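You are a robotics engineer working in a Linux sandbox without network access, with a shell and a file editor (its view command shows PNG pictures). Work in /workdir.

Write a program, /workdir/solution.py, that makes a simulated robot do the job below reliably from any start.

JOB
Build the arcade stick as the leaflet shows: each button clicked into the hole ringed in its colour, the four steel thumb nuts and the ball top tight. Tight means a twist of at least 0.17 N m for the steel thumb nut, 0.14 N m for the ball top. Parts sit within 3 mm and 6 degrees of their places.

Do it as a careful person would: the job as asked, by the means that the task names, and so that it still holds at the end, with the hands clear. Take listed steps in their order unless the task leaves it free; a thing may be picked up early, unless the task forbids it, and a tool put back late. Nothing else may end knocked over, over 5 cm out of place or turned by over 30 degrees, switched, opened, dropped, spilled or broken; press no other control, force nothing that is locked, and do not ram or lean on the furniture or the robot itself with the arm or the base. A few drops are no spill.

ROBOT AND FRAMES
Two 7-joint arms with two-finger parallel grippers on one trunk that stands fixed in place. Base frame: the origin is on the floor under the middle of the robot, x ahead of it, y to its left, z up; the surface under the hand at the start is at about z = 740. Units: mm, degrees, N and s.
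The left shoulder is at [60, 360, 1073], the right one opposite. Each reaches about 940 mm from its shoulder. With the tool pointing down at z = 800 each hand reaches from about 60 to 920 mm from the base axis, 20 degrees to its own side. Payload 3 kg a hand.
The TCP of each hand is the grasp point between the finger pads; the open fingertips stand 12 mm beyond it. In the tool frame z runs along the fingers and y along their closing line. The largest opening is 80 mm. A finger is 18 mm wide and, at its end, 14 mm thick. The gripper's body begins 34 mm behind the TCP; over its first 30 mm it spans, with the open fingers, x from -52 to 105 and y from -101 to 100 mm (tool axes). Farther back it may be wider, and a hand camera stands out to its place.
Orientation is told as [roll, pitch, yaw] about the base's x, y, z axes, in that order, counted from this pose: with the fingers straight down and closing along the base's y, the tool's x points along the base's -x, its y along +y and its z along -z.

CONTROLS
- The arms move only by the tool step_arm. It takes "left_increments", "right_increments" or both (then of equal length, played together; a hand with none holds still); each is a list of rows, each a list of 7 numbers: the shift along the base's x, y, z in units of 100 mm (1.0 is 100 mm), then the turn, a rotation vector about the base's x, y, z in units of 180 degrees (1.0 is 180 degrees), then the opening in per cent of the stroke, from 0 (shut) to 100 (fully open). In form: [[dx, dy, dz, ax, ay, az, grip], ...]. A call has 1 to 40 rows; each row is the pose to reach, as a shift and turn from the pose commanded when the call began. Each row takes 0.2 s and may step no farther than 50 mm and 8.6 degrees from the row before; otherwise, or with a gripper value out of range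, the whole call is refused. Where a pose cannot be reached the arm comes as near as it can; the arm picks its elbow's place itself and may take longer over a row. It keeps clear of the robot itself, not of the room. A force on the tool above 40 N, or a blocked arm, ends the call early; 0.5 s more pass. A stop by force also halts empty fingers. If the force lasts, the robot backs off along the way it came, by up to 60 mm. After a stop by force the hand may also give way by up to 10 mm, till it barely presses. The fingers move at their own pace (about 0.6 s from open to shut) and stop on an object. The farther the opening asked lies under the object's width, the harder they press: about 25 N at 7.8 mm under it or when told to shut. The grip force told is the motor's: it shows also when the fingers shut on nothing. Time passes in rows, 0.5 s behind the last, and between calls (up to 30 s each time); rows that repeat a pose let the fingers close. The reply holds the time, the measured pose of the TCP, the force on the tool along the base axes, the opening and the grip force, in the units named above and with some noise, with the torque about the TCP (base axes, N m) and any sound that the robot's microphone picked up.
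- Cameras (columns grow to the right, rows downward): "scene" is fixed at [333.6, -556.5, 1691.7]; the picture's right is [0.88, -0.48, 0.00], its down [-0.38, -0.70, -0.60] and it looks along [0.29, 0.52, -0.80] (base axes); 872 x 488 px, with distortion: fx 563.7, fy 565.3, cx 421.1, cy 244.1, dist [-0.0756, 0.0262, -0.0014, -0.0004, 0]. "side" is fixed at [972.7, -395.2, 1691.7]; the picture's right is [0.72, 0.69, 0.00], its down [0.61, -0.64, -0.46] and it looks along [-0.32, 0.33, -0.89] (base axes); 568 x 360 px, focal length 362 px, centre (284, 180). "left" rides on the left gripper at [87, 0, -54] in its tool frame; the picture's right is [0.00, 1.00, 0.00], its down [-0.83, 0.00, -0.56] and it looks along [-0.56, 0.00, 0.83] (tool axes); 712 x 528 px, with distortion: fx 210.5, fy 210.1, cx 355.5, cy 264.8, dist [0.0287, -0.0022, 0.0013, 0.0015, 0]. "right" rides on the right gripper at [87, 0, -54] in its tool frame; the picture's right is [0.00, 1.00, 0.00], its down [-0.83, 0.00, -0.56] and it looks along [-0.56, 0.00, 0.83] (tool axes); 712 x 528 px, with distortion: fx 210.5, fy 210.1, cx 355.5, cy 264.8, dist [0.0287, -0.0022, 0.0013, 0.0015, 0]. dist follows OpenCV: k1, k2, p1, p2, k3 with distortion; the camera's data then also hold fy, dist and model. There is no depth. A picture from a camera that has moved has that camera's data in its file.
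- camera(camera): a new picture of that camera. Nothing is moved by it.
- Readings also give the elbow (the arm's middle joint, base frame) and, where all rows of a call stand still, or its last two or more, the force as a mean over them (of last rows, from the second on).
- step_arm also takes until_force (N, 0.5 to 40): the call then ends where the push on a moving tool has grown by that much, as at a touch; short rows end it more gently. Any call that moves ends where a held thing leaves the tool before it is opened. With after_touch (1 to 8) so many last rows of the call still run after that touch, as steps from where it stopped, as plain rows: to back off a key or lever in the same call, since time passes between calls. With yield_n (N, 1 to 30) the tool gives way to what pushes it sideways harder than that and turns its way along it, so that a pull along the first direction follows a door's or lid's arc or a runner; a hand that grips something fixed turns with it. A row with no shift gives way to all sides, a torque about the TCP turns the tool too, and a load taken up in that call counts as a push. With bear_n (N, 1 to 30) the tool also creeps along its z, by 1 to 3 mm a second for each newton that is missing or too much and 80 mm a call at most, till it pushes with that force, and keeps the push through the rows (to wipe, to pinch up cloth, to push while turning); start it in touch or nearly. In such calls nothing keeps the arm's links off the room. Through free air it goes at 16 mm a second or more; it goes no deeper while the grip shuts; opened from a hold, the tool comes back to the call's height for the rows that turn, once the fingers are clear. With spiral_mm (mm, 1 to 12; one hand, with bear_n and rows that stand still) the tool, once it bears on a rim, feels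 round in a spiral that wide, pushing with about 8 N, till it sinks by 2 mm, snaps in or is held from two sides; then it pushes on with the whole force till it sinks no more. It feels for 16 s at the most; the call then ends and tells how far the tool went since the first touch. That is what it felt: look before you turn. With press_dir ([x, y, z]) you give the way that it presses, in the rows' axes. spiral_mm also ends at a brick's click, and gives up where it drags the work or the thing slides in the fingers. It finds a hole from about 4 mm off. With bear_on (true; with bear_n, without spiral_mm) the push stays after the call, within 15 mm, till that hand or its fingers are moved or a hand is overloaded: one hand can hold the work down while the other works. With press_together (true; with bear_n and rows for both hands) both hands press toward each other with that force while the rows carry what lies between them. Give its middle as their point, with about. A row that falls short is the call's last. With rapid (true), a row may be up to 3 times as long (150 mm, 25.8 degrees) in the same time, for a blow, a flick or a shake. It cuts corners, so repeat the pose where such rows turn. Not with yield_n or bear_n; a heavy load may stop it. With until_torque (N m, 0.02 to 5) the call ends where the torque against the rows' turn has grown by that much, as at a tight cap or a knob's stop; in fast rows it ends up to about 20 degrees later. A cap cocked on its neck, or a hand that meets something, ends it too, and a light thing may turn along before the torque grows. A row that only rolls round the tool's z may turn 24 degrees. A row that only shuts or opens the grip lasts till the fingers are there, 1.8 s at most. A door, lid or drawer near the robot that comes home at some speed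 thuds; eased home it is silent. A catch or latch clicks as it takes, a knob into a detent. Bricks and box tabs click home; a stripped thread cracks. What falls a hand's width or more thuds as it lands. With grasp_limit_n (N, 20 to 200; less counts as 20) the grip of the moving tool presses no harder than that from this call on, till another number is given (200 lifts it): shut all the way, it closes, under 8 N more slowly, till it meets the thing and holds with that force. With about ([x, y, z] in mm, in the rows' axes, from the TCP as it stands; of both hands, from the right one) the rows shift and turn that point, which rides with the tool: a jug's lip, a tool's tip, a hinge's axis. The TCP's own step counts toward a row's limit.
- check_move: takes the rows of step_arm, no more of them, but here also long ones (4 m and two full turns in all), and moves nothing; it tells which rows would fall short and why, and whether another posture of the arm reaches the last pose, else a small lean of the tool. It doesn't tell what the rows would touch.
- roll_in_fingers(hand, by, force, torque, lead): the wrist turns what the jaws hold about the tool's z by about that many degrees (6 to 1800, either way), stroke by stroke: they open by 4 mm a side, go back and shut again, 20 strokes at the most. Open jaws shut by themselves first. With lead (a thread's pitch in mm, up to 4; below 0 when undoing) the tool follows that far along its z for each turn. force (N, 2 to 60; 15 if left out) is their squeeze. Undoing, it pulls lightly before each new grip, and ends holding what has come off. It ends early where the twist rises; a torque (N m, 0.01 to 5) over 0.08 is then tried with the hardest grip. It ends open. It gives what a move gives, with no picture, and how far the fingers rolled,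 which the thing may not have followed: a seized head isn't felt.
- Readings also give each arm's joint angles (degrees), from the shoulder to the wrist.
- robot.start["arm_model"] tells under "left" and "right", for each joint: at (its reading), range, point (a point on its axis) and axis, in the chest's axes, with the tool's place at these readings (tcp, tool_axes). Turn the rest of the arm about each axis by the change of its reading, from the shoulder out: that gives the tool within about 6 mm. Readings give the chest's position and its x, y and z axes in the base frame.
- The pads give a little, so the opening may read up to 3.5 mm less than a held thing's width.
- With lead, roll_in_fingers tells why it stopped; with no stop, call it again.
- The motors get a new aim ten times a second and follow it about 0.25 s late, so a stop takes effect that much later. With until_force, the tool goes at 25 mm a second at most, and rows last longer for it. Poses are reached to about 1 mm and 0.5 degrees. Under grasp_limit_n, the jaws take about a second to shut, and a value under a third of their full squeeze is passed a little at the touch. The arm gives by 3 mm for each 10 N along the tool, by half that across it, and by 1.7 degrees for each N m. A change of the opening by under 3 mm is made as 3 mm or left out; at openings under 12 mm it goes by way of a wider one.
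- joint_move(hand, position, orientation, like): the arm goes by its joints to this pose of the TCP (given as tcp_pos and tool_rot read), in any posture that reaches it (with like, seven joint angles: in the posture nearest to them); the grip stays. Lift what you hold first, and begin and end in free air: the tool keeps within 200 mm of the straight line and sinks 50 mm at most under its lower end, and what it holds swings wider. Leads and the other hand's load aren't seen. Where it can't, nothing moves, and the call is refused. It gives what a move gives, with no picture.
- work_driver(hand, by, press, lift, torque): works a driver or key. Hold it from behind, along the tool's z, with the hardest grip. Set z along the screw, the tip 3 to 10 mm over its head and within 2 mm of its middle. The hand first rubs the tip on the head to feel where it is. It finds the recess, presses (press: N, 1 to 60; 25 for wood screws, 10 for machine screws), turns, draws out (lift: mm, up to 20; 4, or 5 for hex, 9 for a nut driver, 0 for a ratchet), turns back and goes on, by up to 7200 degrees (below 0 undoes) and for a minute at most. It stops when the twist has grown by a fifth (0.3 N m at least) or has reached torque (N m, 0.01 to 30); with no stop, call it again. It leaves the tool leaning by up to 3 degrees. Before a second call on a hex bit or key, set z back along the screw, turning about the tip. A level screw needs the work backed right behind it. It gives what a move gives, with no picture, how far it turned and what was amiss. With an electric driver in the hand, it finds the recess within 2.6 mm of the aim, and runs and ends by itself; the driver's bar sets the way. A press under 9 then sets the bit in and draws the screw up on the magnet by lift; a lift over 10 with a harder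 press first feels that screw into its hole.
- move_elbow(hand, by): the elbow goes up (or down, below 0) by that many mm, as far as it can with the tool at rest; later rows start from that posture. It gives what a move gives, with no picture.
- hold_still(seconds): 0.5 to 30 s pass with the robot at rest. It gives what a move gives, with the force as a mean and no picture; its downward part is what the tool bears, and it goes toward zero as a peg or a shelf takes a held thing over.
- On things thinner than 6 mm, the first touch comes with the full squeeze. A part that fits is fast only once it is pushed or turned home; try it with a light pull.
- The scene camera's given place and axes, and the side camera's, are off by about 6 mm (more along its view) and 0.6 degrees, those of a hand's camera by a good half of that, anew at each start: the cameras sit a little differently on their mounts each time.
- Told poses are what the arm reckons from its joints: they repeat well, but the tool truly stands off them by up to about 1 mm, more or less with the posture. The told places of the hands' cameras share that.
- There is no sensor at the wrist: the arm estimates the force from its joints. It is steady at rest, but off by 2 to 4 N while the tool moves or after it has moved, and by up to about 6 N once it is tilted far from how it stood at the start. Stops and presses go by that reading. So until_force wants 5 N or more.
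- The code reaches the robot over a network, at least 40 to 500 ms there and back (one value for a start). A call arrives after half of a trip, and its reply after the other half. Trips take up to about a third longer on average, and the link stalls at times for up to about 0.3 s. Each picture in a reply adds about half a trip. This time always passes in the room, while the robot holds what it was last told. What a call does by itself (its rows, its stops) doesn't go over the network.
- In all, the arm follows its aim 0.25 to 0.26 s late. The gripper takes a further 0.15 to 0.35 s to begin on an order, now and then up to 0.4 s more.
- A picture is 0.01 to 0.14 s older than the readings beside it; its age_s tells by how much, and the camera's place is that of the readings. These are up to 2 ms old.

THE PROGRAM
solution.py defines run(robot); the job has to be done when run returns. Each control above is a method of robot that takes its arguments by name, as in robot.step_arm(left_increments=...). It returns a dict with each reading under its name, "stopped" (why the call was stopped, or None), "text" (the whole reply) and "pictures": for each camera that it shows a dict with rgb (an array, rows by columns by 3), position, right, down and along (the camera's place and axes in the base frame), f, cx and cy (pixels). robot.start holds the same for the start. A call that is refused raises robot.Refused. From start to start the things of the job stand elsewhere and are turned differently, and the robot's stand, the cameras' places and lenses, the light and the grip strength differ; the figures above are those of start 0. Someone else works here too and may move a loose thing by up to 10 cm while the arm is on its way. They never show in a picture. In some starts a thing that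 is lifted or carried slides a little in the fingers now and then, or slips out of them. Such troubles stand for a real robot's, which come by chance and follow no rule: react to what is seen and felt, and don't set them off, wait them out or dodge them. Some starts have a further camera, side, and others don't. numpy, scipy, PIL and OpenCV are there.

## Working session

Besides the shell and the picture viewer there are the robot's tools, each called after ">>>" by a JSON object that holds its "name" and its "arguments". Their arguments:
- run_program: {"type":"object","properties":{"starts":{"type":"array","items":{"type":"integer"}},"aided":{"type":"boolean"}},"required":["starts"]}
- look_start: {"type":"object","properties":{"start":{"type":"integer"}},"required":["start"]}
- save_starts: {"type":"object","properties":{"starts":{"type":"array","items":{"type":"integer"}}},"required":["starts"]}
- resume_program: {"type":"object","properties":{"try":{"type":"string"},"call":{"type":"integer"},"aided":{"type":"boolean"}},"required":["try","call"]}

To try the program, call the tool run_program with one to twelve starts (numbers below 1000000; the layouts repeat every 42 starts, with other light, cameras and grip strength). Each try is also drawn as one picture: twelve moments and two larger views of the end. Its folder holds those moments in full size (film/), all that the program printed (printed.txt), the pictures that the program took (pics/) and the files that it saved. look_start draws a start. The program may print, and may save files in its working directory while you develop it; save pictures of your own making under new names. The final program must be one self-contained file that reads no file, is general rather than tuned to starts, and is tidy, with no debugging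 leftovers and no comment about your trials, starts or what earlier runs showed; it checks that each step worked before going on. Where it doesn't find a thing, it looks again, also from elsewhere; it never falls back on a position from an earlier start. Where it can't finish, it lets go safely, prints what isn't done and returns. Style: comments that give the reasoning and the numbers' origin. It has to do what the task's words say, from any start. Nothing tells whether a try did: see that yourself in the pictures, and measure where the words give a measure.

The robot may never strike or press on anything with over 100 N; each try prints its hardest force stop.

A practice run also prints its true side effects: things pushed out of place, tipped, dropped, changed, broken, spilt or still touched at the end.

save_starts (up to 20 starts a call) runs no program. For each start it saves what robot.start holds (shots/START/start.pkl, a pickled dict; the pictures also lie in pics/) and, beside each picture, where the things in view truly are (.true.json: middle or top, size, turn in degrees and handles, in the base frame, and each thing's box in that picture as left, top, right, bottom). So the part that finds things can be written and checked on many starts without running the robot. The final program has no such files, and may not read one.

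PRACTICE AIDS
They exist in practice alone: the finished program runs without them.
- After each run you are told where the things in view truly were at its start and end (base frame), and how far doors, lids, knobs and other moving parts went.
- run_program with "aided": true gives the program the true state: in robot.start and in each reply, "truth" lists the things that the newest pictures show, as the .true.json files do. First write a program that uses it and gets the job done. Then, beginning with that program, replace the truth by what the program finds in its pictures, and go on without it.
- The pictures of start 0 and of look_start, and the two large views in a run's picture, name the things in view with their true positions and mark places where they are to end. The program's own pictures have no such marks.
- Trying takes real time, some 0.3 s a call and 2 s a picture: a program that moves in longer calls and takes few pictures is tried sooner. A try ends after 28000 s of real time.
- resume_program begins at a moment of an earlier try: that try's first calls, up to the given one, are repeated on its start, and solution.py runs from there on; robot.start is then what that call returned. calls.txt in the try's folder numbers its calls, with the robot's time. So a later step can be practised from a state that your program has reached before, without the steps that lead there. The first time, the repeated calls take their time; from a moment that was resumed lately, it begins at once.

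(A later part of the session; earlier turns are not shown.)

```bash
cd /workdir/dev; cat src/d_find.py
```

```text
# ---------------------------------------------------------------- finding things

CELL = 2.0
MAP_X, MAP_Y = np.arange(200, 1080, CELL), np.arange(-660, 660, CELL)


class Plan:
    """What the views show of level slices over the table, cell by cell."""

    def __init__(self, views):
        self.views, self.slices = views, {}

    def slice(self, height):
        """The colour that each view sees at each cell; beyond 62 degrees from plumb it sees too poorly."""
        if height not in self.slices:
            layers = np.full((len(self.views), len(MAP_X), len(MAP_Y)), UNSEEN, np.uint8)
            cells = grid(MAP_X, MAP_Y, [TABLE_Z + height])
            for layer, view in zip(layers, self.views):
                near = np.linalg.norm(cells[:, :2] - view.eye[:2], axis=1) < 1.9 * (view.eye[2] - TABLE_Z - height)
                layer.ravel()[near] = view.colours_at(cells[near])
            self.slices[height] = layers
        return self.slices[height]

    def share(self, colours, heights):
        """Per cell, the share of sightings with one of these colours; a body fills all its heights."""
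        shares = []
        for height in heights:
            layers = self.slice(height)
            shares.append(np.isin(layers, colours).sum(0) / np.maximum((layers != UNSEEN).sum(0), 1))
        return np.min(shares, axis=0).astype(np.float32)


def spots(share, ground, length, width, count, last_y):
    """The places and yaws at which a rectangle (with no width: a disc) is filled in the map
    share, and has the map ground around it."""
    rim = float(np.clip(0.25 * length, 6, 14))
    half = int((math.hypot(length, width or 0) / 2 + 1.5 * rim) / CELL)
    x, y = np.meshgrid(*[np.arange(-half, half + 1) * CELL] * 2, indexing="ij")
    best, best_yaw = np.full(share.shape, -1, np.float32), np.zeros(share.shape, np.float32)
    for yaw in np.arange(0, 180, min(15.0, 900 / length)) if width else [0.0]:
        cos, sin = math.cos(math.radians(yaw)), math.sin(math.radians(yaw))
        beyond = (np.maximum(np.abs(x * cos + y * sin) - length / 2, np.abs(y * cos - x * sin) - width / 2)
                  if width else np.hypot(x, y) - length / 2)
        inner, outer = beyond < 0, (beyond > CELL) & (beyond < rim)
        match = cv2.filter2D(share, -1, inner / inner.sum()) * (0.1 + cv2.filter2D(ground, -1, outer / outer.sum()))
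        best_yaw[match > best] = yaw
        best = np.maximum(best, match)
    found, best[:, MAP_Y > last_y] = [], -1
    while len(found) < count and best.max() > 0.15:
        i, j = np.unravel_index(best.argmax(), best.shape)
        found.append((MAP_X[i], MAP_Y[j], float(best_yaw[i, j])))
        cv2.circle(best, (int(j), int(i)), int(0.6 * max(width or length, 22) / CELL), -1.0, -1)
    return found


def body_points(part):
    """Points whose hull is the part's coloured body."""
    length, width = part.kind.size
    if width:
        return carry(part.pose, grid([-length / 2, 0, length / 2], [-width / 2, 0, width / 2], part.kind.levels))
    return carry(part.pose, part.shape.cloud)


def best_views(views, part, others=()):
    """Up to three views that see the most of a part from nearest by."""
    points = body_points(part)
    points, ranked = points[::1 + len(points) // 40], []
    for view in views:
        seen = view.sees(points, others).mean()
        if seen > 0.4:
            ranked.append(((np.linalg.norm(view.eye - part.pose[:3, 3]) + gap(view.camera, part.pose)) / seen, view))
    ranked.sort(key=lambda pair: pair[0])
    return [view for cost, view in ranked[:3] if cost < 2 * ranked[0][0]]


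def colour_match(part, view, others):
    """How well the part's colour fills its outline in a view and ends there, from 0 to 1."""
    pixels = np.clip(view.project(body_points(part)), -2000, 2000)
    outside = np.ones(view.colours.shape, np.uint8)
    cv2.fillConvexPoly(outside, cv2.convexHull(np.round(16 * pixels).astype(np.int32)), 0, shift=4)
    away, depth = cv2.distanceTransform(outside, cv2.DIST_L2, 3), np.linalg.norm(part.pose[:3, 3] - view.eye)

    def colours_in(mask):
        rows, columns = (indices[::1 + mask.sum() // 1000] for indices in np.nonzero(mask))
        if others and len(rows):
            seen = view.sees(view.eye + depth * view.rays(np.stack([columns, rows], 1)), others)
            rows, columns = rows[seen], columns[seen]
        return view.colours[rows, columns]

    body = colours_in((cv2.dilate(outside, np.ones((3, 3))) == 0) & (view.colours != UNSEEN))
    around = colours_in((away > 2) & (away < 5) & (view.colours != UNSEEN))
    if len(body) < 12 or len(around) < 12:
        return 0.0
    main = part.kind.colours[0]
    filled = min(np.isin(body, part.kind.colours).mean(), 2.5 * np.mean(body == main))
    return float(filled * (1 - 0.6 * np.mean(around == main)))


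def board_merit(views):
    """A function that rates poses of the board by the blue on it and beside it. Seen from the
    front its two sockets are not blue; its back is blue all over."""
    face, rim = grid(span(-37, 37, 7), span(-15, 15, 7), [1.7]), rectangle(-42, 42, -20, 20, 1.7)[0]
    sockets = np.concatenate([grid(span(-18, 18, 6), [-12.5], [10.7]), grid([13, 19], [5, 13], [11.7])])
    bare = np.min([solid.distance(face) for solid in BOARD.shape.solids[1:]], axis=0) > 2
    points, beside = np.concatenate([face, rim, sockets]), np.full(len(rim), -1 / len(rim))
    front = np.concatenate([bare / bare.sum(), beside, np.full(len(sockets), -0.4 / len(sockets))])
    back = np.concatenate([np.full(len(face), 1 / len(face)), beside, np.zeros(len(sockets))])
    maps = [cv2.GaussianBlur((view.colours == BLUE).astype(np.float32), (0, 0), 1.0) for view in views]

    def merit(turns, places):
        moved, total = points @ turns.transpose(0, 2, 1) + places[:, None], 0
        for view, blue in zip(views, maps):
            facing = np.sum((view.eye - places) * turns[:, :, 2], axis=1, keepdims=True) > 0
            total += np.sum(view.sample(view.project(moved), blue) * np.where(facing, front, back), axis=1)
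        return total
    return merit


def board_pose(place, views, fallen):
    """On the tray's rails the board lies any way round and askew by up to 35 degrees; after a fall
    it may lie anyhow. From each first guess, a cloud of random poses is drawn in on its best."""
    merit, chance, found = board_merit(views), np.random.default_rng(0), []
    rolls, askew, loose = (range(0, 360, 60), 180, 2) if fallen else ([0], 35, 1)
    for yaw, roll in itertools.product(range(0, 360, 45), rolls):
        middle, spread = np.array([*place, yaw, 0, roll]), np.diag([12.0, 12, 5 * loose, 15, 13 * loose, 13 * loose]) ** 2
        for _ in range(12):
            tries = chance.multivariate_normal(middle, spread, 400)
            tries[:, 4:] = np.clip(tries[:, 4:], [-askew, roll - askew], [askew, roll + askew])
            merits = merit(Rotation.from_euler("ZYX", tries[:, 3:], degrees=True).as_matrix(), tries[:, :3])
            best = tries[np.argsort(-merits)[:50]]
            middle, spread = best.mean(0), 1.3 * np.cov(best.T)
        found.append((merits.max(), *middle))
    _, x, y, z, yaw, pitch, roll = max(found)
    return upright(x, y, z, yaw) @ turn(0, pitch, 0) @ turn(roll, 0, 0)


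def examine(kind, pose, views, reach=6.0, others=()):
    """Fits a kind of part near a pose, and scores how much it looks like one."""
    views = best_views(views, Part(kind, pose), others)
    if not views:
        return Part(kind, pose, 0.0)
    toppled = tilt_of(pose) > 10
    tilts = (toppled or kind in (BOARD, WASHER)) and len(views) > 1     # these two may lie askew on the tray
    spread = (reach, reach, 8, 15, 15) if tilts else (reach, reach, 0.5, 0.1, 0.1)
    spread += (8 if kind.size[1] or toppled else 0,)
    pose = slide(kind.shape, pose, views, reach, others)
    if kind.size[1] or tilts:
        pose, _ = fit(kind.shape, pose, views, spread, 8, others)
    if kind is BOARD:       # its outline is the same after a half turn, its sockets are not
        both = np.array([pose, pose @ turn(0, 0, 180)])
        pose = both[board_merit(views)(both[:, :3, :3], both[:, :3, 3]).argmax()]
    part = Part(kind, fit(kind.shape, pose, views, spread, 3, others)[0])
    # The arm's own errors keep the views from agreeing to a pixel, so each is scored with some slack.
    edges = [fit(kind.shape, part.pose, [view], (0.7, 0.7, 0.7, 0.3, 0.3, 0.3), 2, others)[1] for view in views]
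    colours = [colour_match(part, view, others) for view in views]
    part.score = float(np.median(edges) * np.median(colours))
    return part


def last_y(known):
    """Beyond the panel's place, to the case's left, stands other people's work with boards of its own."""
    return next((part.pose[1, 3] + 430 for part in known if part.kind is CASE), math.inf)


def board_guesses(plan, known, fallen):
    heights = (*BOARD.feet, 25, 35, 45) if fallen else BOARD.feet
    blue = np.max([plan.share((BLUE,), [height]) for height in heights], axis=0)
    for x, y, _ in spots(blue, np.ones_like(blue), 70, 0, 3 + fallen, last_y(known)):   # two may be the blue buttons
        place = x, y, TABLE_Z + (22 if fallen else 12)
        views = best_views(plan.views, Part(BOARD, upright(*place)), [] if fallen else known)
        if views:
            yield board_pose(place, views, fallen)


def guesses(kind, plan, known):
    """Poses at which the plan has the colours and size of this kind of part, standing as it was laid out."""
    if kind is BOARD:
        yield from board_guesses(plan, known, False)
        return
    if kind is WASHER:      # on its peg it may hang at a slant, and half under the board
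        for tray, yaw in itertools.product([part for part in known if part.kind is TRAY], range(0, 360, 90)):
            yield tray.pose @ upright(*WASHER_PEG, yaw) @ shift(0, 0, -4) @ turn(15, 0, 0)
    for foot in kind.feet:
        levels = [foot + level for level in kind.levels]
        nearby = cv2.blur(plan.share(kind.colours[:1], levels[-1:]), (int(kind.size[0] / 8),) * 2)
        share = np.minimum(plan.share(kind.colours, levels), 3 * nearby)
        ground = np.max([plan.share((TABLE, WOOD)[:1 if kind is TRAY else 2], [level]) for level in levels], axis=0)
        for x, y, yaw in spots(share, ground, *kind.size, kind.count + (2 if kind.size[1] else 4), last_y(known)):
            pose = upright(x, y, TABLE_Z + foot, yaw)
            yield pose
            if kind in (CASE, PANEL, TRAY):
                yield pose @ turn(0, 0, 180)


def likely_tiles(kind, plan, known):
    """The tiles of 20 mm that show a kind's colour just over their floor, with that floor's height."""
    near_table = cv2.blur(plan.share((TABLE, WOOD), [0]), (40, 40)) > 0.3
    shows = functools.cache(lambda height: cv2.dilate(cv2.blur(plan.share(kind.colours, [height]), (4, 4)), np.ones((10, 10))))
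    for i, j in grid(np.arange(0, len(MAP_X), 10), np.arange(0, len(MAP_Y), 10)):
        x, y, floor = MAP_X[i], MAP_Y[j], floor_under(known, MAP_X[i], MAP_Y[j])
        height = 2 * round((floor - TABLE_Z + min(kind.levels[0], 10)) / 2)
        if (near_table[i, j] or floor > TABLE_Z) and y < last_y(known) and shows(height)[i, j] > 0.7:
            yield x, y, floor


def fallen_guesses(kind, plan, known):
    """Poses of a part that has fallen. On the panel a pale one hardly stands out by its colour,
    so each way that it can lie is slid over all likely tiles; those with the most edges count."""
    if kind is BOARD:
        return list(board_guesses(plan, known, True))
    lies = [kind.shape.laid(turn(0, 0, yaw) @ turn(tilt, 0, 0)) for tilt in kind.tilts
            for yaw in (range(0, 360, 24) if kind.size[1] or tilt % 180 else [0])]
    shifts, tries = grid(span(-10, 10, 1.7), span(-10, 10, 1.7), [0.0]), []
    for place in likely_tiles(kind, plan, known):
        screens = [part for part in known if part.kind in (CASE, PANEL)]
        views = best_views(plan.views, Part(kind, shift(*place)), screens)
        for pose in [shift(*place) @ lie for lie in lies] if views else []:
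            strengths = np.hstack([edge_strengths(kind.shape, pose, view, shifts, across=1.0) for view in views])
            merit = strengths.sum(1) / (strengths.shape[1] + 30)
            part = Part(kind, shift(*shifts[merit.argmax()]) @ pose, merit.max())
            if not any(coincide(part, other) for other in known):
                tries.append(part)
    return [part.pose for part in sorted(tries, key=lambda part: -part.score)[:30]]


def overlaps(part, other):
    """Whether two findings claim the same place. As laid out only the tray carries things, and the
    board may cover the washer."""
    if TRAY in (part.kind, other.kind) or {part.kind, other.kind} == {BOARD, WASHER}:
        return False
    return part.covers(other.pose[:3, 3]) or other.covers(part.pose[:3, 3])


def coincide(part, other):
    """Fallen parts may lie on any others, but no two can have their middles within 15 mm."""
    return other.kind not in FLOORS and np.linalg.norm(part.middle - other.middle) < 15


GOOD_SCORE = 0.4


def find_parts(views, kinds, known=(), fallen=False):
    """The best findings of these kinds, no more than the kit has, clear of the known parts."""
    plan, parts, clash = Plan(views), list(known), coincide if fallen else overlaps
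    for group in ([CASE], [PANEL], [TRAY, BOARD], KINDS[4:]):       # first those that hide others
        screens, findings = [part for part in parts if part.kind in (CASE, PANEL, BOARD)], []
        for kind in [kind for kind in group if kind in kinds]:
            poses = [pose for pose in guesses(kind, plan, parts) if not any(overlaps(Part(kind, pose), other) for other in parts)]
            poses += fallen_guesses(kind, plan, parts) if fallen and kind not in FLOORS else []
            findings += [examine(kind, pose, views, 4 + kind.size[0] / 25, screens) for pose in poses]
        for part in sorted(findings, key=lambda part: -part.score):
            room = sum(other.kind is part.kind for other in parts) < part.kind.count
            if room and part.score > GOOD_SCORE and not any(clash(part, other) for other in parts):
                parts.append(part)
    return parts[len(known):]


def find_leaflet(plan, case):
    """The leaflet faces the robot behind the case and leans back by 25 degrees. Its foot is the
    line with table before it and paper behind it."""
    foot = np.roll(plan.share((TABLE,), [0]), 2, axis=0) * np.roll(plan.share((PALE,), [0]), -2, axis=0)
    foot = cv2.blur(foot, (int(LEAFLET.size[1] / CELL), 3))
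    foot[:, np.abs(MAP_Y - case.pose[1, 3]) > 150] = foot[MAP_X < case.pose[0, 3] + 100] = 0
    i, j = np.unravel_index(foot.argmax(), foot.shape)
    if foot[i, j] < 0.25:
        return None
    pose = shift(MAP_X[i], MAP_Y[j], TABLE_Z) @ turn(0, -65, 0) @ shift(150, 0, 0)
    views = [view for view in plan.views if view.eye[0] > MAP_X[i] - 350]
    return Part(LEAFLET, fit(LEAFLET.shape, slide(LEAFLET.shape, pose, views, 15), views, (3, 3, 0, 0, 0, 0.1))[0])


def calibrate(views, case):
    """The true place of a hand's camera in the tool's frame; its told place is several mm off.

    It is fitted to the finger pads and to the case, which lies level and at one spot in all the
    views. The unknowns: the scene's shift and turn in the tool's frame, the case's shift and
    yaw, and for each view the arm's own error.
    """
    def pads(view):
        bare = view.from_tool()
        bare.fingers = Shape([])
        return pad_shape(view.opening), np.eye(4), bare

    # The fingers have several edges side by side, so all shifts are tried before any is refined.
    shifts = grid(*[span(-12, 12, 1)] * 3)
    best = sum(edge_strengths(*pads(view), shifts, across=1.2).sum(1) for view in views).argmax()
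    mount = shift(*-shifts[best]) @ inverse(views[0].tool) @ views[0].camera
    for view in views:
        view.mount_at(mount)
    near = [view for view in views if gap(view.camera, case) < 260]
    case = slide(CASE.shape, case, near, 16)
    spread = np.array([3, 3, 3, 0.4, 0.4, 0.4, 8, 8, 1, 2] + [0.3, 0.3, 0.3, 0.1, 0.1, 0.1] * len(near))
    moved = 0 * spread
    for reach in (6, 5, 4, 3, 2, 2, 1.5, 1.5):
        blocks = [np.insert(edge_rows(*pads(view), reach, 0), [6] * (len(spread) - 6), 0, axis=1) for view in views]
        for k, view in enumerate(near):
            rows = edge_rows(CASE.shape, inverse(view.tool) @ case, view.from_tool(), reach, 0)
            shifts, turns = rows[:, :3] @ view.tool[:3, :3].T, rows[:, 3:6] @ view.tool[:3, :3].T
            yaws = turns[:, 2] + shifts @ np.cross(UP, (view.tool - case)[:3, 3]) * math.pi / 180
            blocks.append(np.column_stack([rows[:, :6], shifts, yaws, np.kron(np.eye(len(near))[k], rows[:, :6]), rows[:, 6:]]))
        moved[10:] = 0
        step, _ = solve(np.vstack(blocks), spread, moved, reach)
        mount, moved = inverse(nudged(np.eye(4), step[:6])) @ mount, moved + step
        case = nudged(case, np.insert(step[6:10], 3, [0, 0]))
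        for view in views:
            view.mount_at(mount)
    return mount
```

```bash
cd /workdir/dev; cat src/e_arm.py src/f_plan.py
```

```text
# ---------------------------------------------------------------- the arms

class Trouble(Exception):
    """Something did not work out; the text says what was seen or felt."""


class Missing(Trouble):
    """A part is not to be found or not to be had; another try would not help."""


DOWN = np.diag([-1.0, 1.0, -1.0, 1.0])      # the tool's axes when it points down with yaw 0
REACH = 714.0       # from the shoulder to the wrist, 2 mm short of a stretched arm
LOST = "the held thing left the tool"
YAW_PLAY = 152.0    # the last joint turns 164 degrees either way from its middle


def tool_pose(aim):
    """An aim is x, y, z, the lean about the base's x and y, and a yaw that counts whole turns."""
    return shift(*aim[:3]) @ turn(aim[3], aim[4], 0) @ turn(0, 0, aim[5]) @ DOWN


def raised(pose, height):
    return shift(0, 0, height) @ pose


def at_height(pose, z):
    return raised(pose, z - pose[2, 3])


class Arm:
    def __init__(self, robot, name):
        self.robot, self.name, self.reply = robot, name, robot.start
        self.side = 1 if name == "left" else -1
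        self.shoulder = np.array(robot.start["chest position"]) + [60, 360 * self.side, 0]
        self.aim, self.opening = self.aim_for(self.told()), float(self.read("grip_width"))
        self.mount = self.told_mount = inverse(self.told()) @ camera_pose(robot.start["pictures"][name])
        self.table_tint = None
        self.held = None        # the part in the fingers, with its pose in the tool's frame
        self.held_width = 0.0
        self.heard = ""         # the sounds since this was last cleared

    def read(self, key):
        return np.array(self.reply[f"{self.name}_{key}"], float)

    def told(self):
        pose = shift(*self.read("tcp_pos"))
        pose[:3, :3] = Rotation.from_euler("xyz", self.read("tool_rot"), degrees=True).as_matrix()
        return pose @ DOWN

    @property
    def pose(self):
        return tool_pose(self.aim)

    def stretch(self, pose):
        """How far the wrist is from the shoulder: it lies 207 behind the TCP and 88 off the tool's axis."""
        x, y, z = (self.shoulder - pose[:3, 3]) @ pose[:3, :3]
        return math.hypot(math.hypot(x, y) - 88, z + 207)

    def twist(self, pose):
        """About how far the last joint is from the middle of its range. The forearm is taken to
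        come from the shoulder's side, and to slope down the more the elbow is bent."""
        x, y, _ = (self.shoulder + UP * 2 * max(0, REACH - self.stretch(pose)) - pose[:3, 3]) @ pose[:3, :3]
        return wrap(math.degrees(math.atan2(y, x)) + 45 * self.side)

    def aim_for(self, pose):
        level, (x, y, _) = pose @ DOWN, pose[:3, 3] - self.shoulder
        lean = unit(np.array([-level[1, 2], level[0, 2]])) * tilt_of(level)
        wound = math.degrees(math.atan2(y, x)) - 45 * self.side + self.twist(pose)
        return np.array([*pose[:3, 3], *lean, wound + wrap(yaw_of(level) - wound)])

    def overreach(self, pose):
        """Below 0 where the arm should get there, and stays clear of where the other one is parked."""
        return max(self.stretch(pose) - REACH, abs(self.twist(pose)) - YAW_PLAY - 8, -250 - pose[1, 3] * self.side)

    def can_follow(self, poses):
        """Asks the robot, which knows its joints' ends, whether a whole way is in reach."""
        aims = self.rows_to(poses, 40)
        steps = self.steps([(aim, self.opening) for aim in aims[::-1][::1 + len(aims) // 40][::-1]])
        return "every row is in reach" in self.robot.check_move(**steps)["text"]

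    def drawn_in(self, pose, reach):
        """The pose, moved back along x until the arm stretches no farther than this."""
        while self.stretch(pose) > reach and pose[0, 3] > 300:
            pose = shift(-4, 0, 0) @ pose
        return pose

    def steps(self, rows):
        back = inverse(self.pose)
        steps = [[*(aim[:3] - self.aim[:3]) / 100, *rotvec_of(tool_pose(aim) @ back) / 180, opening / 0.8]
                 for aim, opening in rows]
        return {self.name + "_increments": np.array(steps).tolist()}

    def order(self, control, **arguments):
        try:
            self.reply = getattr(self.robot, control)(**arguments)
        except self.robot.Refused as refusal:
            raise Trouble(f"the robot refused: {refusal}") from refusal
        self.heard += f" {self.reply.get('heard', '')}"

    def play(self, rows, **guards):
        """Plays (aim, opening) rows. Gives why they were cut short, or None."""
        for first in range(0, len(rows), 40):
            batch = rows[first:first + 40]
            self.order("step_arm", **self.steps(batch), **guards)
            self.aim, self.opening = batch[-1]
            why = self.reply["stopped"] or ("out of reach" if "out of reach" in self.reply["text"] else "")
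            if why:
                self.aim = self.aim_for(self.told())
            if self.held and (LOST in why or self.read("grip_width") < self.held_width / 2):
                name, self.held = self.held.kind.name, None
                raise Trouble(f"the {name} has slipped out of the fingers")
            if why:
                return why
        return None

    def rows_to(self, poses, pace, start=None):
        """Rows of at most pace mm and 8.4 degrees."""
        rows, start = [], self.aim if start is None else start
        for end in map(self.aim_for, poses):
            way = end - start
            count = math.ceil(max(np.linalg.norm(way[:3]) / pace, (np.linalg.norm(way[3:5]) + abs(way[5])) / 8.4))
            rows += [start + way * (k + 1) / count for k in range(count)]
            start = end
        return rows or [start]

    def move(self, *poses, opening=None, pace=40.0, rest=0):
        """Goes through free air by these poses, and stands still for rest rows."""
        aims = self.rows_to(poses, pace)
        why = self.play([(aim, self.opening if opening is None else opening) for aim in aims + aims[-1:] * rest])
        if why and LOST in why and len(poses) == 1:     # told late, of a part that was let go on purpose
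            self.move(*poses, opening=opening, pace=pace, rest=rest)
        elif why:
            raise Trouble(f"the {self.name} arm was stopped on its way: {why}")

    def lift_elbow(self):
        """Near the shoulder the elbow swings aside and stays there, till a joint runs out of range."""
        if 45 < abs(self.read("joint angles")[2]) < 110:
            self.order("move_elbow", hand=self.name, by=200)

    def is_wound_up(self):
        """Passing its upright, the upper arm may go half round between the first and the third joint."""
        return max(np.abs(self.read("joint angles")[[0, 2]])) > 100

    def unwind(self):
        """Takes the posture nearest to the first one; the hand swings wide, so it needs free air."""
        self.order("joint_move", hand=self.name, position=self.read("tcp_pos").tolist(),
                   orientation=self.read("tool_rot").tolist(), like=list(self.robot.start[f"{self.name}_joint angles"]))
        self.aim = self.aim_for(self.told())

    def settle(self, pose):
        """Goes to a pose and makes up for the last tenths of a millimetre, which friction leaves."""
        self.move(pose, pace=10, rest=1)
        if gap(self.told(), pose) > 0.25:
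            self.aim[:2] = self.told()[:2, 3]
            self.move(pose, rest=1)

    def touch(self, pose, force=6.0, pace=1.0):
        """Goes toward a pose till it meets something. Gives how much of the way is left.

        The joints' friction alone sometimes stops it, so a stop counts only when it comes again.
        """
        before = math.inf
        while True:
            why = self.play([(aim, self.opening) for aim in self.rows_to([pose], pace)], until_force=force)
            left = float((pose[:3, 3] - self.told()[:3, 3]) @ pose[:3, 2])
            if not why or left < 1 or left > before - 0.7:
                return left
            before = left

    def grip(self, opening, **limit):
        """Moves the fingers alone, and gives the opening that they come to."""
        self.play([(self.aim, opening)] * 4, **limit)
        return float(self.read("grip_width"))

    def feels_twist(self, twist):
        """Has the robot turn what is between the fingers. Gives whether that took this twist."""
        self.order("roll_in_fingers", hand=self.name, by=60, torque=twist, lead=PITCH, force=25)
        self.aim, self.opening = self.aim_for(self.told()), float(self.read("grip_width"))
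        return "the twist at the wrist rose" in (self.reply["stopped"] or "")

    def look(self):
        picture = self.robot.camera(camera=self.name)["pictures"][self.name]
        tool = camera_pose(picture) @ inverse(self.told_mount)
        view = View(picture, tool, self.mount, float(self.read("grip_width")), self.table_tint)
        self.table_tint = view.table_tint
        return view


# ---------------------------------------------------------------- choosing grasps

ANY_YAW = tuple(range(0, 360, 15))
SOME_LEAN = tuple(range(-20, 21, 5))


@dataclasses.dataclass
class Grip:
    """A way to hold a part that lets it be set in."""
    place: tuple            # the TCP in the part's frame
    width: float            # what the shut fingers read
    opening: float          # the opening to go down with, and to let go
    yaws: tuple = ANY_YAW
    leans: tuple = (0,)     # about the closing line, for reach or room

    def hold(self, yaw, lean):
        """The tool in the part's frame. It leans about a point 5 mm up the pads, and rises
        where a finger's corner would come down on what lies under the part."""
        x, y, z = self.place
        angle, floor = math.radians(abs(lean)), min(z - TIP, 3)
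        pivot = max(z - TIP + 5, floor + 5 * math.cos(angle) + 9 * math.sin(angle))
        return upright(x, y, pivot, yaw) @ turn(0, lean, 0) @ shift(0, 0, TIP - 5) @ DOWN


GRIPS = {
    # The board is too thin for a sure hold, so it is taken by its long connector: at the ends, or at the sides.
    BOARD: [Grip((0, -14.5, 14.7), 43.2, 54, (90, 270), SOME_LEAN), Grip((-5, -12.5, 14.7), 6.3, 18, (0, 180), SOME_LEAN)],
    LEVER: [Grip((0, 0, 62), 8.8, 26, leans=SOME_LEAN)],
    # The web between two holes at the panel's middle: off its rest, or off the table.
    PANEL: [Grip((0.85, -5.25, z), 20, 32, (58, 238)) for z in (4, 12.6)],
    NUT: [Grip((0, 0, 13.2), 21.3, 32)],
    # Held by its plunger, a button is pushed home by the fingertips on its flange.
    SMALL_BUTTON: [Grip((0, 0, 37), 18, 25)],
    **{kind: [Grip((0, 0, 37), 23.2, 30)] for kind in BUTTONS.values()},
    SLEEVE: [Grip((0, 0, 32), 12.8, 24, leans=SOME_LEAN)],
    WASHER: [Grip((0, 0, 9), 36.4, 48, leans=SOME_LEAN), Grip((0, 0, 12), 36.4, 48)],   # off its peg, or off the table
    BALL: [Grip((0, 0, 19.7), 31.9, 44)],
}

# The gripper's rounded body in four steps, the block on its back, the camera in two, and the wrist.
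HAND = [Box(-15, 15, -93, 93, -100, -34), Box(-18, 18, -102, 102, -100, -38), Box(-24, 24, -104, 104, -100, -48),
        Box(-32, 32, -104, 104, -100, -64), Box(-53, 0, -21, 21, -100, -45), Box(74, 98, -16, 16, -100, -49),
        Box(0, 106, -16, 16, -130, -58), Box(-80, 80, -80, 80, -300, -100)]
LEAST_ROOM = 2.0        # twice the usual error of a found part
MOST_DROP = 4.0         # a part may be let go this far over the table, where the fingertips reach below it
BARRED = 100.0          # a cost that no usable grasp comes near


def skyline(parts):
    """The highest point of these parts over every 2 mm cell: all that a hand from above can meet."""
    points = np.concatenate([carry(part.pose, part.shape.cloud) for part in parts])
    points = points[np.argsort(-points[:, 2])]
    return points[np.unique(np.round(points[:, :2] / 2) @ [1, 10000], return_index=True)[1]]


def corners(tool, boxes):
    return carry(tool, np.concatenate([box.corners for box in boxes]))


def lowest(tool, boxes):
    return corners(tool, boxes)[:, 2].min()


def alike(pose, other):
    return gap(pose, other) < 25 and np.linalg.norm(rotvec_of(inverse(other) @ pose)) < 25


def room(tool, opening, obstacles):
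    """The least gap between the gripper and the table or obstacles, up to 25 mm.

    The fingertips may come right down to what lies under them. The body is given 3 mm extra,
    since the things that it passes over are known less well.
    """
    fingers, local = finger_boxes(opening), carry(inverse(tool), obstacles)
    local = local[(local[:, 2] < TIP + 0.3) & (np.abs(local[:, :2]).max(1) < 131)]
    near = local[(np.abs(local[:, 0]) < 34) & (np.abs(local[:, 1]) < opening / 2 + 52)]
    high = local[local[:, 2] < -6]
    return min(*(box.distance(near).min(initial=25) for box in fingers),
               *(box.distance(high).min(initial=28) - 3 for box in HAND),
               lowest(tool, HAND) - TABLE_Z, 10 * (lowest(tool, fingers) - TABLE_Z + 0.5))


def pinch(cloud, tool):
    """What the fingers get hold of when they shut on a cloud of points with the tool about here.

    Gives the tool centred on it, the width, and a flaw that is 0 for a square hold at the
    pads' middle and 3 or more where the thing might squirt out or be missed.
    """
    local = carry(inverse(tool), cloud)
    swept = local[(np.abs(local[:, 0]) < 10.5) & (local[:, 2] > -6.5) & (local[:, 2] < TIP + 1)]
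    sure = swept[(np.abs(swept[:, 0]) < 7.5) & (swept[:, 2] > -3.5) & (swept[:, 2] < TIP - 2.5)]
    if len(sure) < 2 or np.ptp(sure[:, 1]) < 5:
        return tool, 0.0, math.inf
    low, high = sure[:, 1].min(), sure[:, 1].max()
    sides = [sure[np.abs(sure[:, 1] - face) < 1][:, ::2] for face in (low, high)]       # where each pad touches
    askew = np.linalg.norm(sides[0][:, None] - sides[1], axis=2).min() / (high - low)
    astray = max(np.linalg.norm(side.mean(0) - [0, 3]) for side in sides)
    flaw = 8 * askew + (np.ptp(swept[:, 1]) - (high - low)) + (astray / 5) ** 2
    return tool @ shift(0, (low + high) / 2, 0), high - low, flaw


# Which way is up in the tool's frame, for the leans and rolls with which a part may be put down.
UPS = np.array([turn(roll, 0, 0)[:3, :3] @ turn(0, lean, 0)[:3, :3] @ -UP
                for lean in range(-60, 61, 5) for roll in range(-20, 21, 5)])


def best_lie(shape, hold, opening):
    """How a part that is held so is best laid on the plane z = 0, and at what cost. It should
    stand, or fall on its foot when let go; where the hand can't turn that far, it comes nearer to that."""
    ups = np.vstack([UP, UPS @ hold[:3, :3].T])
    floor = (shape.cloud @ ups.T).min(0)
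    body, tips = ((corners(hold, boxes) @ ups.T).min(0) - floor for boxes in (HAND, finger_boxes(opening)))
    tilts, slants = (np.degrees(np.arccos(np.clip(ups @ axis, -1, 1))) for axis in (UP, -hold[:3, 2]))
    costs = (np.where(tilts < shape.steady, 5 * tilts / shape.steady, 10 + tilts / 10) + slants / 20
             + np.maximum(-tips, 0) / 2 + BARRED * ((tips < -MOST_DROP) | (body < 6)))
    best = costs.argmin()
    return shape.laid(turn(*unit(np.cross(ups[best], UP)) * tilts[best])), costs[best]


@dataclasses.dataclass
class Grasp:
    cost: float
    arm: Arm
    part: Part
    hold: np.ndarray        # the tool in the part's frame
    width: float
    opening: float
    mounts: bool            # a Grip; other grasps only take the part to a better spot
    lie: np.ndarray         # how the part is put down, in the frame of its place
    target: np.ndarray = None

    @property
    def tool(self):
        return self.part.pose @ self.hold

    @property
    def standoff(self):
        """How far back along its z the tool has the fingertips 10 mm clear of the part."""
        local = carry(inverse(self.hold), self.part.shape.cloud)
        return TIP + 10 - local[np.abs(local[:, 0]) < 15, 2].min()


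class Planner:
    """Rates ways to take a part by reach and room. shunned: tool poses at which a grasp has failed."""

    def __init__(self, arms, part, others, shunned, way_out=np.eye(4)):
        self.arms, self.part, self.shunned, self.way_out = arms, part, shunned, way_out
        self.obstacles, self.known = skyline(others), {}
        self.nearby = self.obstacles[np.linalg.norm(self.obstacles - part.pose[:3, 3], axis=1) < 220]

    def cost(self, arm, tool, opening, obstacles):
        """Under BARRED where the pose will do; beyond that it still tells how much is amiss."""
        amiss = arm.overreach(tool)
        if amiss > 12:
            return math.inf
        space, stretch, twist = room(tool, opening, obstacles), arm.stretch(tool), abs(arm.twist(tool))
        amiss = max(amiss, 0) + max(LEAST_ROOM - space, 0)
        return (10 / max(space, LEAST_ROOM) + max(0, stretch - 660) / 30 + 0.3 * (twist / YAW_PLAY) ** 4
                + max(0, twist - 135) / 10 + (BARRED + amiss) * (amiss > 0))

    def rated(self, arm, hold, width, opening, extra, lie=None):
        tool = self.part.pose @ hold
        cost = self.cost(arm, tool, opening, self.nearby) + extra + 3 * sum(alike(tool, bad) for bad in self.shunned)
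        if cost < BARRED and gap(self.way_out, np.eye(4)) > 0:
            cost += self.cost(arm, self.way_out @ tool, width + 2, self.nearby)
        return Grasp(cost, arm, self.part, hold, width, opening, lie is None, np.eye(4) if lie is None else lie)

    def grips(self):
        for (rank, grip), arm in itertools.product(enumerate(GRIPS[self.part.kind]), self.arms):
            for yaw, lean in itertools.product(grip.yaws, grip.leans):
                yield self.rated(arm, grip.hold(yaw, lean), grip.width, grip.opening, rank + abs(lean) / 6)

    def pinches(self):
        """Any hold will do to set a part aside. Holds are drawn at random, and the best are varied.

        A hold is the pads' middle, and the hand's yaw, its lean about the closing line and its roll.
        """
        chance, cloud = np.random.default_rng(len(self.shunned)), carry(self.part.pose, self.part.shape.cloud)
        back, tried = inverse(self.part.pose), []

        def rate(draw):
            tool = upright(*draw[:4]) @ turn(0, draw[4], 0) @ turn(draw[5], 0, 0) @ shift(0, 0, 3) @ DOWN
            arms = [arm for arm in self.arms if arm.overreach(tool) < 30]
            tool, width, flaw = pinch(cloud, tool) if arms else (tool, 0, math.inf)
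            if flaw < 8 and width < 68:
                lie, extra = best_lie(self.part.shape, back @ tool, round(width + 9))
                extra += (flaw + BARRED * (flaw > 3) + abs(draw[4]) / 20 + abs(draw[5]) / 6
                          + np.linalg.norm(tool[:2, 3] - cloud[:, :2].mean(0)) / 25)
                tried.extend((self.rated(arm, back @ tool, width - 0.8, round(width + 9), extra, lie), draw) for arm in arms)

        for _ in range(5000):
            rate(np.array([*chance.choice(cloud) + chance.normal(0, 2, 3), chance.uniform(0, 360),
                           chance.uniform(-50, 55), chance.normal(0, 12)]))
        for scale in (1, 1, 0.7, 0.7, 0.4, 0.4):
            for _, draw in sorted(tried, key=lambda pair: pair[0].cost)[:40] * 6:
                rate(draw + scale * chance.normal(0, [2, 2, 1.5, 6, 5, 4]))
        return [grasp for grasp, _ in tried]

    def errands(self, grasps, places):
        """The best of these grasps, each with the two targets that suit its arm best."""
        for grasp in sorted(grasps, key=lambda grasp: grasp.cost)[:80]:
            # A part that is set aside has to end otherwise than it lay, or nothing is gained.
            targets = [target for target in (place @ grasp.lie for place in places)
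                       if grasp.cost < BARRED and (grasp.mounts or not alike(target, self.part.pose))]
            for more, k in sorted((self.end_cost(grasp, target @ grasp.hold), k) for k, target in enumerate(targets))[:2]:
                if more < BARRED:
                    yield dataclasses.replace(grasp, cost=grasp.cost + more, target=targets[k])

    def end_cost(self, grasp, tool):
        drop = min(MOST_DROP, max(0, TABLE_Z - lowest(tool, finger_boxes(grasp.opening))))
        key = grasp.arm.name, grasp.opening, (np.round(tool, 2) + 0.0).tobytes()
            self.known[key] = self.cost(grasp.arm, raised(tool, drop), grasp.opening, self.obstacles) + drop / 2

    def has_way(self, grasp):
        """Whether the hand also has room on its way down to the part, up with it and down to the target."""
        ways = [grasp.tool @ shift(0, 0, -grasp.standoff * share) for share in (0.5, 1)]
        ways += [raised(end, z) for end in (ways[1], self.way_out @ grasp.tool, grasp.target @ grasp.hold) for z in (12, 25, 50)]
        return all(room(tool, grasp.opening, self.obstacles) >= LEAST_ROOM for tool in ways)
```

```bash
cd /workdir/dev; cat src/g_bench.py
```

```text
# ---------------------------------------------------------------- handling things on the bench

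TRAVEL_Z = TABLE_Z + 150    # a carried lever clears the studs, and a carried sleeve the lever
SMALL_PARTS = 35            # none of them stands higher, wherever it has been moved
PEER_Z = TABLE_Z + 110      # the empty fingertips clear the lever's tip by 11 mm

# Where the hands look from, counted from the case: the small parts lie to its right. Each begins
# over bare table, which gives its camera the tint that all colours are judged against.
LOOKS = {"right": [(-220, -100), (-220, -370), (0, -370), (170, -330), (130, -110), (0, -20)],
         "left": [(-220, 130), (20, 290), (130, 130), (20, 20)]}
SWEEPS = [(-20, -60, 150, 90), (-70, 40, 150, 170), (0, 0, 170, 0)]     # later looks: shift, height and yaw


class Bench:
    """What stands where, and how to see, fetch and put down things without touching others."""

    def __init__(self, robot):
        self.robot = robot
        self.arms = [Arm(robot, "right"), Arm(robot, "left")]
        self.built = []         # the case, and the parts that are in it
        self.fixtures = []      # leaflet, tray and the panel's rest
        self.loose = []
        self.shunned = []
        self.upset = False      # whether anything may have fallen
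        self.bare = None        # the map of bare table
        self.turning_x = math.inf       # up to here a hand may turn freely before the leaflet
        self.at_work = None
        self.sweeps = itertools.cycle(SWEEPS)

    # ------------------------------------------------------------ getting about

    def park(self, arm):
        self.route(arm, upright(330, 560 * arm.side, TABLE_Z + 340) @ DOWN, 80)
        if arm.is_wound_up():
            arm.unwind()

    def hand_over_to(self, arm):
        """One arm works at a time; the other waits far out on its own side."""
        if self.at_work not in (None, arm):
            self.park(self.at_work)
        self.at_work = arm

    def travel(self, arm, pose, opening=None):
        self.hand_over_to(arm)
        self.route(arm, pose, opening)

    def detour(self, arm, start, goal):
        """Stops before the case that keep a load from being over it, where it could fall in, for longer than need be."""
        case, (first, last) = self.built[0].pose, (arm.aim_for(end) for end in (start, goal))
        ends = carry(inverse(case), [first[:3], last[:3]])
        lane = [np.array([x, -110, ends[0, 2]]) for x in (-170, np.clip(ends[1, 0], -170, 170), 170)]

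        def cost(stops):
            points = np.concatenate([np.linspace(*leg, 30) for leg in itertools.pairwise([ends[0], *stops, ends[1]])])
            return np.linalg.norm(np.diff(points, axis=0), axis=1) @ (1 + 4 * np.all(np.abs(points[1:, :2]) < (150, 88), axis=1))

        stops = min((stops for count in range(3) for stops in itertools.permutations(lane, count)), key=cost)
        gone = np.cumsum(np.linalg.norm(np.diff([ends[0], *stops, ends[1]], axis=0), axis=1))
        return [tool_pose([*carry(case, stop), *(first + (last - first) * far / gone[-1])[3:]]) for stop, far in zip(stops, gone)]

    def way(self, arm, start, goal, laden=False):
        """Up, back from the leaflet and from the end of the reach, across, out and down."""
        ends = [at_height(end, max(end[2, 3], TRAVEL_Z)) for end in (start, goal)]
        reach = REACH - (14 if max(tilt_of(end @ DOWN) for end in ends) < 3 else 110)
        inner = [arm.drawn_in(shift(min(0, self.turning_x - end[0, 3]), 0, 0) @ end, reach) for end in ends]
        inner[1:1] = [arm.drawn_in(stop, reach) for stop in self.detour(arm, *inner)] if laden else []
        return [arm.drawn_in(ends[0], REACH), *inner, arm.drawn_in(ends[1], REACH), goal]

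    def free_height(self, arm, tool, obstacles):
        """How high the TCP has to be to travel here. A load is kept low, so that it can't fall far."""
        if arm.held is None:
            return TRAVEL_Z
        load = carry(tool @ arm.held.pose, arm.held.shape.cloud)
        low, high = load.min(0), load.max(0)
        under = np.all((obstacles > low - 15)[:, :2] & (obstacles < high + 15)[:, :2], axis=1)
        z = tool[2, 3] - low[2] + obstacles[under, 2].max(initial=TABLE_Z + SMALL_PARTS) + 10
        while z < TRAVEL_Z and room(at_height(tool, z), arm.held_width + 2, obstacles) < 8:
            z += 8
        return min(z, TRAVEL_Z)

    def route(self, arm, pose, opening):
        obstacles = skyline(self.others(None)) if arm.held else None
        climb = min(25, self.free_height(arm, arm.pose, obstacles) - arm.aim[2])
        if climb > 1:       # gently out from between things, with the fingers as they are
            arm.move(raised(arm.pose, climb), pace=8)
        arm.lift_elbow()
        way = self.way(arm, arm.pose, pose, arm.held is not None)
        if arm.held:
            tools = [at_height(arm.pose, TRAVEL_Z)]
            tools += map(tool_pose, arm.rows_to(way[:-1], 24, arm.aim_for(tools[0])))
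            heights = maximum_filter1d([self.free_height(arm, tool, obstacles) for tool in tools], 3)
            way = [*map(at_height, tools, heights), pose]
        arm.move(*way, opening=opening, pace=25 if arm.held else 40, rest=1)

    def peer(self, arm, tool, z, opening=None):
        """A picture from as nearly over a tool's pose as there is room: the camera rides 87 mm before the TCP."""
        obstacles, way = skyline(self.fixtures), unit(tool[:2, 0])
        for back in (87, 65, 45, 0):
            pose = at_height(shift(*-back * way, 0) @ tool, z)
            if arm.held:
                pose = at_height(pose, max(z, self.free_height(arm, pose, skyline(self.others(None)))))
            if back == 0 or (arm.overreach(pose) < 0 and room(pose, 80, obstacles) > 8):
                self.travel(arm, arm.drawn_in(pose, REACH), opening)
                return arm.look()

    # ------------------------------------------------------------ finding things

    def look_from(self, arm, x, y, height, yaw, opening=79):
        pose = arm.drawn_in(upright(max(x, 370), y, TABLE_Z + height, yaw) @ DOWN, REACH - 14)
        twist = arm.twist(pose)
        self.travel(arm, pose @ turn(0, 0, twist - np.clip(twist, -135, 135)), opening)
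        return arm.look()

    def find_case(self):
        views = []
        for y in (-80, 120, -280):
            views += [self.look_from(self.arms[0], x, y, 190, 0) for x in (420, 580)]
            found = find_parts(views, [CASE])
            if found:
                return found[0]
        raise Trouble("no case is to be seen")

    def survey(self):
        """The first look round: finds the case, trues up both cameras on it and maps the bench."""
        for arm in self.arms:
            self.park(arm)
        case, views = self.find_case(), []
        x, y = case.pose[:2, 3]
        for arm in self.arms:
            openings = itertools.cycle((12, 46, 79))    # the pads tell most when seen at several openings
            level = [self.look_from(arm, x + dx, y + dy, 180, 0, next(openings)) for dx, dy in LOOKS[arm.name]]
            turned = [self.look_from(arm, x + dx, y + dy * arm.side, 140, yaw * arm.side, next(openings))
                      for dx, dy, yaw in ((-30, 40, 50), (-30, 40, -80), (70, 90, -165))]   # the last is over the tray
            arm.mount = calibrate(turned + level, case.pose)
            views += turned + level
        self.built = [examine(CASE, case.pose, views)]
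        plan = Plan(views)
        leaflet = find_leaflet(plan, self.built[0])
        if leaflet is None:
            raise Trouble("the leaflet is not to be seen, so the room behind the case is unknown")
        self.fixtures, self.bare = [leaflet], plan.share((TABLE,), [0]) > 0.5
        self.turning_x = carry(leaflet.pose, [-150, 0, 0])[0] - 45
        self.take_stock(views)
        if self.missing():
            self.search()

    def take_stock(self, views):
        """Forgets the loose parts that these views show to be gone, and adds those that they show."""
        self.loose = [part for part in self.loose if not best_views(views, part, self.screens(part))
                      or examine(part.kind, part.pose, views, 2, self.screens(part)).score > GOOD_SCORE]
        for part in find_parts(views, self.missing() + [TRAY] * (not self.known(TRAY)), self.others(None), self.upset):
            (self.fixtures if part.kind is TRAY else self.loose).append(part)

    def missing(self):
        return [kind for kind in KINDS if kind is not TRAY and kind.count > sum(part.kind is kind for part in self.others(None))]

    def seek(self, arm, x, y):
        """Looks from three sides at a place where something may have fallen, and farther if it isn't there."""
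        self.upset = True
        self.take_stock([self.look_from(arm, min(x, self.turning_x), y, 140, yaw * arm.side) for yaw in (60, -45, -150)])
        if self.missing():
            self.search()

    def search(self):
        """Looks over the whole bench anew, from other places and sides each time."""
        (x, y), (dx, dy, height, yaw) = self.built[0].pose[:2, 3], next(self.sweeps)
        self.take_stock([self.look_from(arm, x + u + dx, y + v - dy * arm.side, height, -yaw * arm.side)
                         for arm in self.arms for u, v in LOOKS[arm.name]])

    def stock(self, kind):
        for sweeps_left in range(len(SWEEPS), -1, -1):
            parts = [part for part in self.loose if part.kind is kind]
            if parts:
                return parts
            if sweeps_left:
                self.search()
                self.upset = True
        raise Missing(f"no loose {kind.name} is to be seen")

    def others(self, part):
        return [other for other in self.built + self.fixtures + self.loose if other is not part]

    def screens(self, part):
        """The things near a part that may hide some of it."""
        return [other for other in self.others(part) if other.kind not in (TRAY, LEAFLET, PANEL_REST)
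                and gap(other.pose, part.pose) < 70 + (other.kind.size[0] + part.kind.size[0]) / 2]

    def follow(self, part, views, reach):
        """Brings a loose part's pose up to date from close pictures. Gives whether it is about where it was."""
        seen = examine(part.kind, part.pose, views, reach, self.screens(part))
        if seen.score < 0.3:
            self.loose.remove(part)
            self.loose += find_parts(views, [part.kind], self.others(None))
            return False
        moved, part.pose = carry(inverse(part.pose) @ seen.pose, part.shape.cloud) - part.shape.cloud, seen.pose
        return np.linalg.norm(moved, axis=1).max() < 6

    # ------------------------------------------------------------ picking up and putting down

    def best_grasp(self, parts, targets=None, ignored=()):
        """The cheapest grasp that gets one of these parts to one of the targets, or with none to a free spot."""
        errands = []
        for part in parts:
            others = [other for other in self.others(part) if other not in ignored]
            planner = Planner(self.arms, part, others, self.shunned, self.way_out(part))
            found = (planner.errands(planner.grips(), targets) if targets
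                     else planner.errands(planner.pinches(), self.free_places(part)))
            errands += [(grasp, planner) for grasp in found]
        errands.sort(key=lambda pair: pair[0].cost + 0.3 * (pair[0].arm is not self.at_work))
        for count, grasp in enumerate(grasp for grasp, planner in errands if planner.has_way(grasp)):
            arm, end = grasp.arm, raised(grasp.target @ grasp.hold, 4)
            self.hand_over_to(arm)
            if count == 2 or arm.is_wound_up():     # the posture that the arm is in may be what hinders it
                self.park(arm)
            if arm.can_follow(self.way(arm, arm.pose, grasp.tool) + self.way(arm, grasp.tool, end, True)):
                return grasp
        return None

    def free_places(self, part):
        """The roomiest piece of bare table before the case, where both arms reach, at twelve yaws."""
        obstacles, (x, y) = skyline(self.others(part))[::3, :2], self.built[0].pose[:2, 3]
        spots = grid(x + span(-230, -150, 20), span(-200, 200, 20))
        margin = cv2.distanceTransform(self.bare.astype(np.uint8), cv2.DIST_L2, 3) * CELL
        cells = np.round((spots - [MAP_X[0], MAP_Y[0]]) / CELL).astype(int)
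        free = np.minimum(margin[tuple(cells.T)] + 30, [np.linalg.norm(obstacles - spot, axis=1).min() for spot in spots])
        spot = spots[np.argmax(np.minimum(free, 120) - 0.1 * np.abs(spots[:, 1]))]
        return [upright(*spot, TABLE_Z, yaw) for yaw in range(0, 360, 30)]

    def known(self, kind):
        return next((part for part in self.others(None) if part.kind is kind), None)

    def way_out(self, part):
        """The level shift that draws the board clear of the washer, which a straight lift might fling off."""
        tray, washer = self.known(TRAY), self.known(WASHER)
        if part.kind is not BOARD or not (tray or washer):
            return np.eye(4)
        peg = (washer.pose[:3, 3] if washer else carry(tray.pose, WASHER_PEG))[:2]
        cloud, way = carry(part.pose, part.shape.cloud)[:, :2], unit(part.pose[:2, 3] - peg)
        return next(shift(*far * way, 0) for far in itertools.count(0, 6)
                    if np.linalg.norm(cloud + far * way - peg, axis=1).min() > 21)

    def next_grasp(self, kind, targets):
        """A grasp that mounts a part; else one that sets it aside, or first what is in its way."""
        parts = self.stock(kind)
        # One that has toppled or lies on the case comes first: it might roll off, or be in the way.
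        parts = [part for part in parts if tilt_of(part.pose) > 10 or self.built[0].covers(part.middle)] or parts
        grasp = self.best_grasp(parts, targets)
        for part in parts:
            grasp = grasp or self.best_grasp([part])
        if grasp is None:
            wish = self.best_grasp(parts[:1], ignored=self.loose)
            if wish:
                grasp = self.best_grasp([min((other for other in self.loose if other is not wish.part),
                                             key=lambda other: room(wish.tool, wish.opening, skyline([other])))])
        if grasp is None:
            raise Missing(f"there is no way to grasp the {kind.name}")
        return grasp

    def fetch(self, kind, targets):
        """Takes up a part so that it can be set in at one of the targets. Gives the grasp."""
        for _ in range(8):
            grasp = self.next_grasp(kind, targets)
            if self.pick(grasp):
                if grasp.mounts:
                    return grasp
                self.put_down(grasp.arm, grasp.target @ grasp.hold, grasp.opening)
        raise Trouble(f"the {kind.name} can't be got into a good grip")

    def pick(self, grasp):
        """Gives False, with the hand empty, where the part isn't as the grasp was planned for."""
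        arm, part, planned = grasp.arm, grasp.part, grasp.tool
        steep = tilt_of(planned @ DOWN) > 25      # leaning so far, the camera would look past the part
        views = [self.peer(arm, upright(*planned[:3, 3], yaw_of(planned @ DOWN)) @ DOWN if steep else planned, PEER_Z, grasp.opening)]
        if not self.follow(part, views, 8):
            return False
        # The second picture, from just over the part, crosses the first and so fixes its height too.
        standoff = shift(0, 0, -grasp.standoff)
        over = shift(*grasp.tool[:3, 3] - planned[:3, 3]) @ planned @ standoff
        arm.move(arm.drawn_in(at_height(over, max(PEER_Z, over[2, 3])), REACH), over, pace=20, rest=2)
        views.append(arm.look())
        if not self.follow(part, views, 2):
            return False
        # A pinch keeps the slant that was checked for room; a grip has to match the part's.
        tool = grasp.tool if grasp.mounts else shift(*grasp.tool[:3, 3] - planned[:3, 3]) @ planned
        width = self.clasp(grasp, tool)
        self.loose.remove(part)
        view = arm.look()
        arm.held, arm.held_width = Part(part.kind, inverse(view.tool) @ part.pose), width
        if grasp.mounts:
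            arm.held.pose[1, 3] = inverse(grasp.hold)[1, 3]     # the fingers have drawn it to their middle
            self.fit_held(arm, view, (1, 0.4, 0.1, 0.1, 0.1, 2 if part.kind.size[1] else 0), 6 if part.kind is PANEL else 3)
        if gap(self.way_out(part), np.eye(4)) > 0:
            arm.move(raised(self.way_out(part) @ arm.pose, 1), pace=3)
        return True

    def clasp(self, grasp, tool):
        """Goes the last stretch along the fingers and shuts them. Gives their width."""
        arm, name = grasp.arm, grasp.part.kind.name
        self.shunned.append(tool)
        arm.settle(tool @ shift(0, 0, -grasp.standoff))
        if arm.touch(tool, pace=2) > 3:
            raise Trouble(f"the fingers met something on their way down to the {name}")
        width = arm.grip(0)
        if abs(width - grasp.width) > (2 if grasp.mounts else 3.5):
            raise Trouble(f"the fingers read {width:.1f} mm on the {name}")
        self.shunned.pop()
        return width

    def fit_held(self, arm, view, spread, reach=3):
        held = arm.held
        held.pose, held.score = fit(held.shape, held.pose, [view.from_tool()], spread, reach)

    def let_go(self, arm, opening):
        part, arm.held = Part(arm.held.kind, arm.told() @ arm.held.pose), None
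        arm.move(at_height(arm.pose, arm.told()[2, 3] + 0.5), opening=opening, rest=3)
        return part

    def put_down(self, arm, tool, opening, foot=TABLE_Z):
        self.travel(arm, raised(tool, 45))
        arm.move(raised(tool, 16), pace=8)
        arm.touch(raised(tool, -8))
        part = self.let_go(arm, opening)
        if tilt_of(part.pose) < 15:
            self.loose.append(Part(part.kind, upright(*part.pose[:2, 3], foot, yaw_of(part.pose))))
        else:
            self.seek(arm, *part.middle[:2])

    def unload(self, arm):
        """Empties the hand without harm: the panel goes back on its rest, anything else to a free spot."""
        rest = self.known(PANEL_REST)
        if arm.held is None:
            arm.grip(min(80, max(arm.opening, float(arm.read("grip_width")) + 8)))
        elif arm.held.kind is PANEL and rest:
            self.fixtures.remove(rest)
            self.put_down(arm, rest.pose @ inverse(arm.held.pose), arm.held_width + 10, rest.pose[2, 3])
        else:
            hold, opening = inverse(arm.held.pose), round(arm.held_width + 10)
            lie, _ = best_lie(arm.held.shape, hold, opening)
            tools = [place @ lie @ hold for place in self.free_places(arm.held)]
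            self.put_down(arm, min(tools, key=lambda tool: abs(arm.twist(tool))), opening)
```

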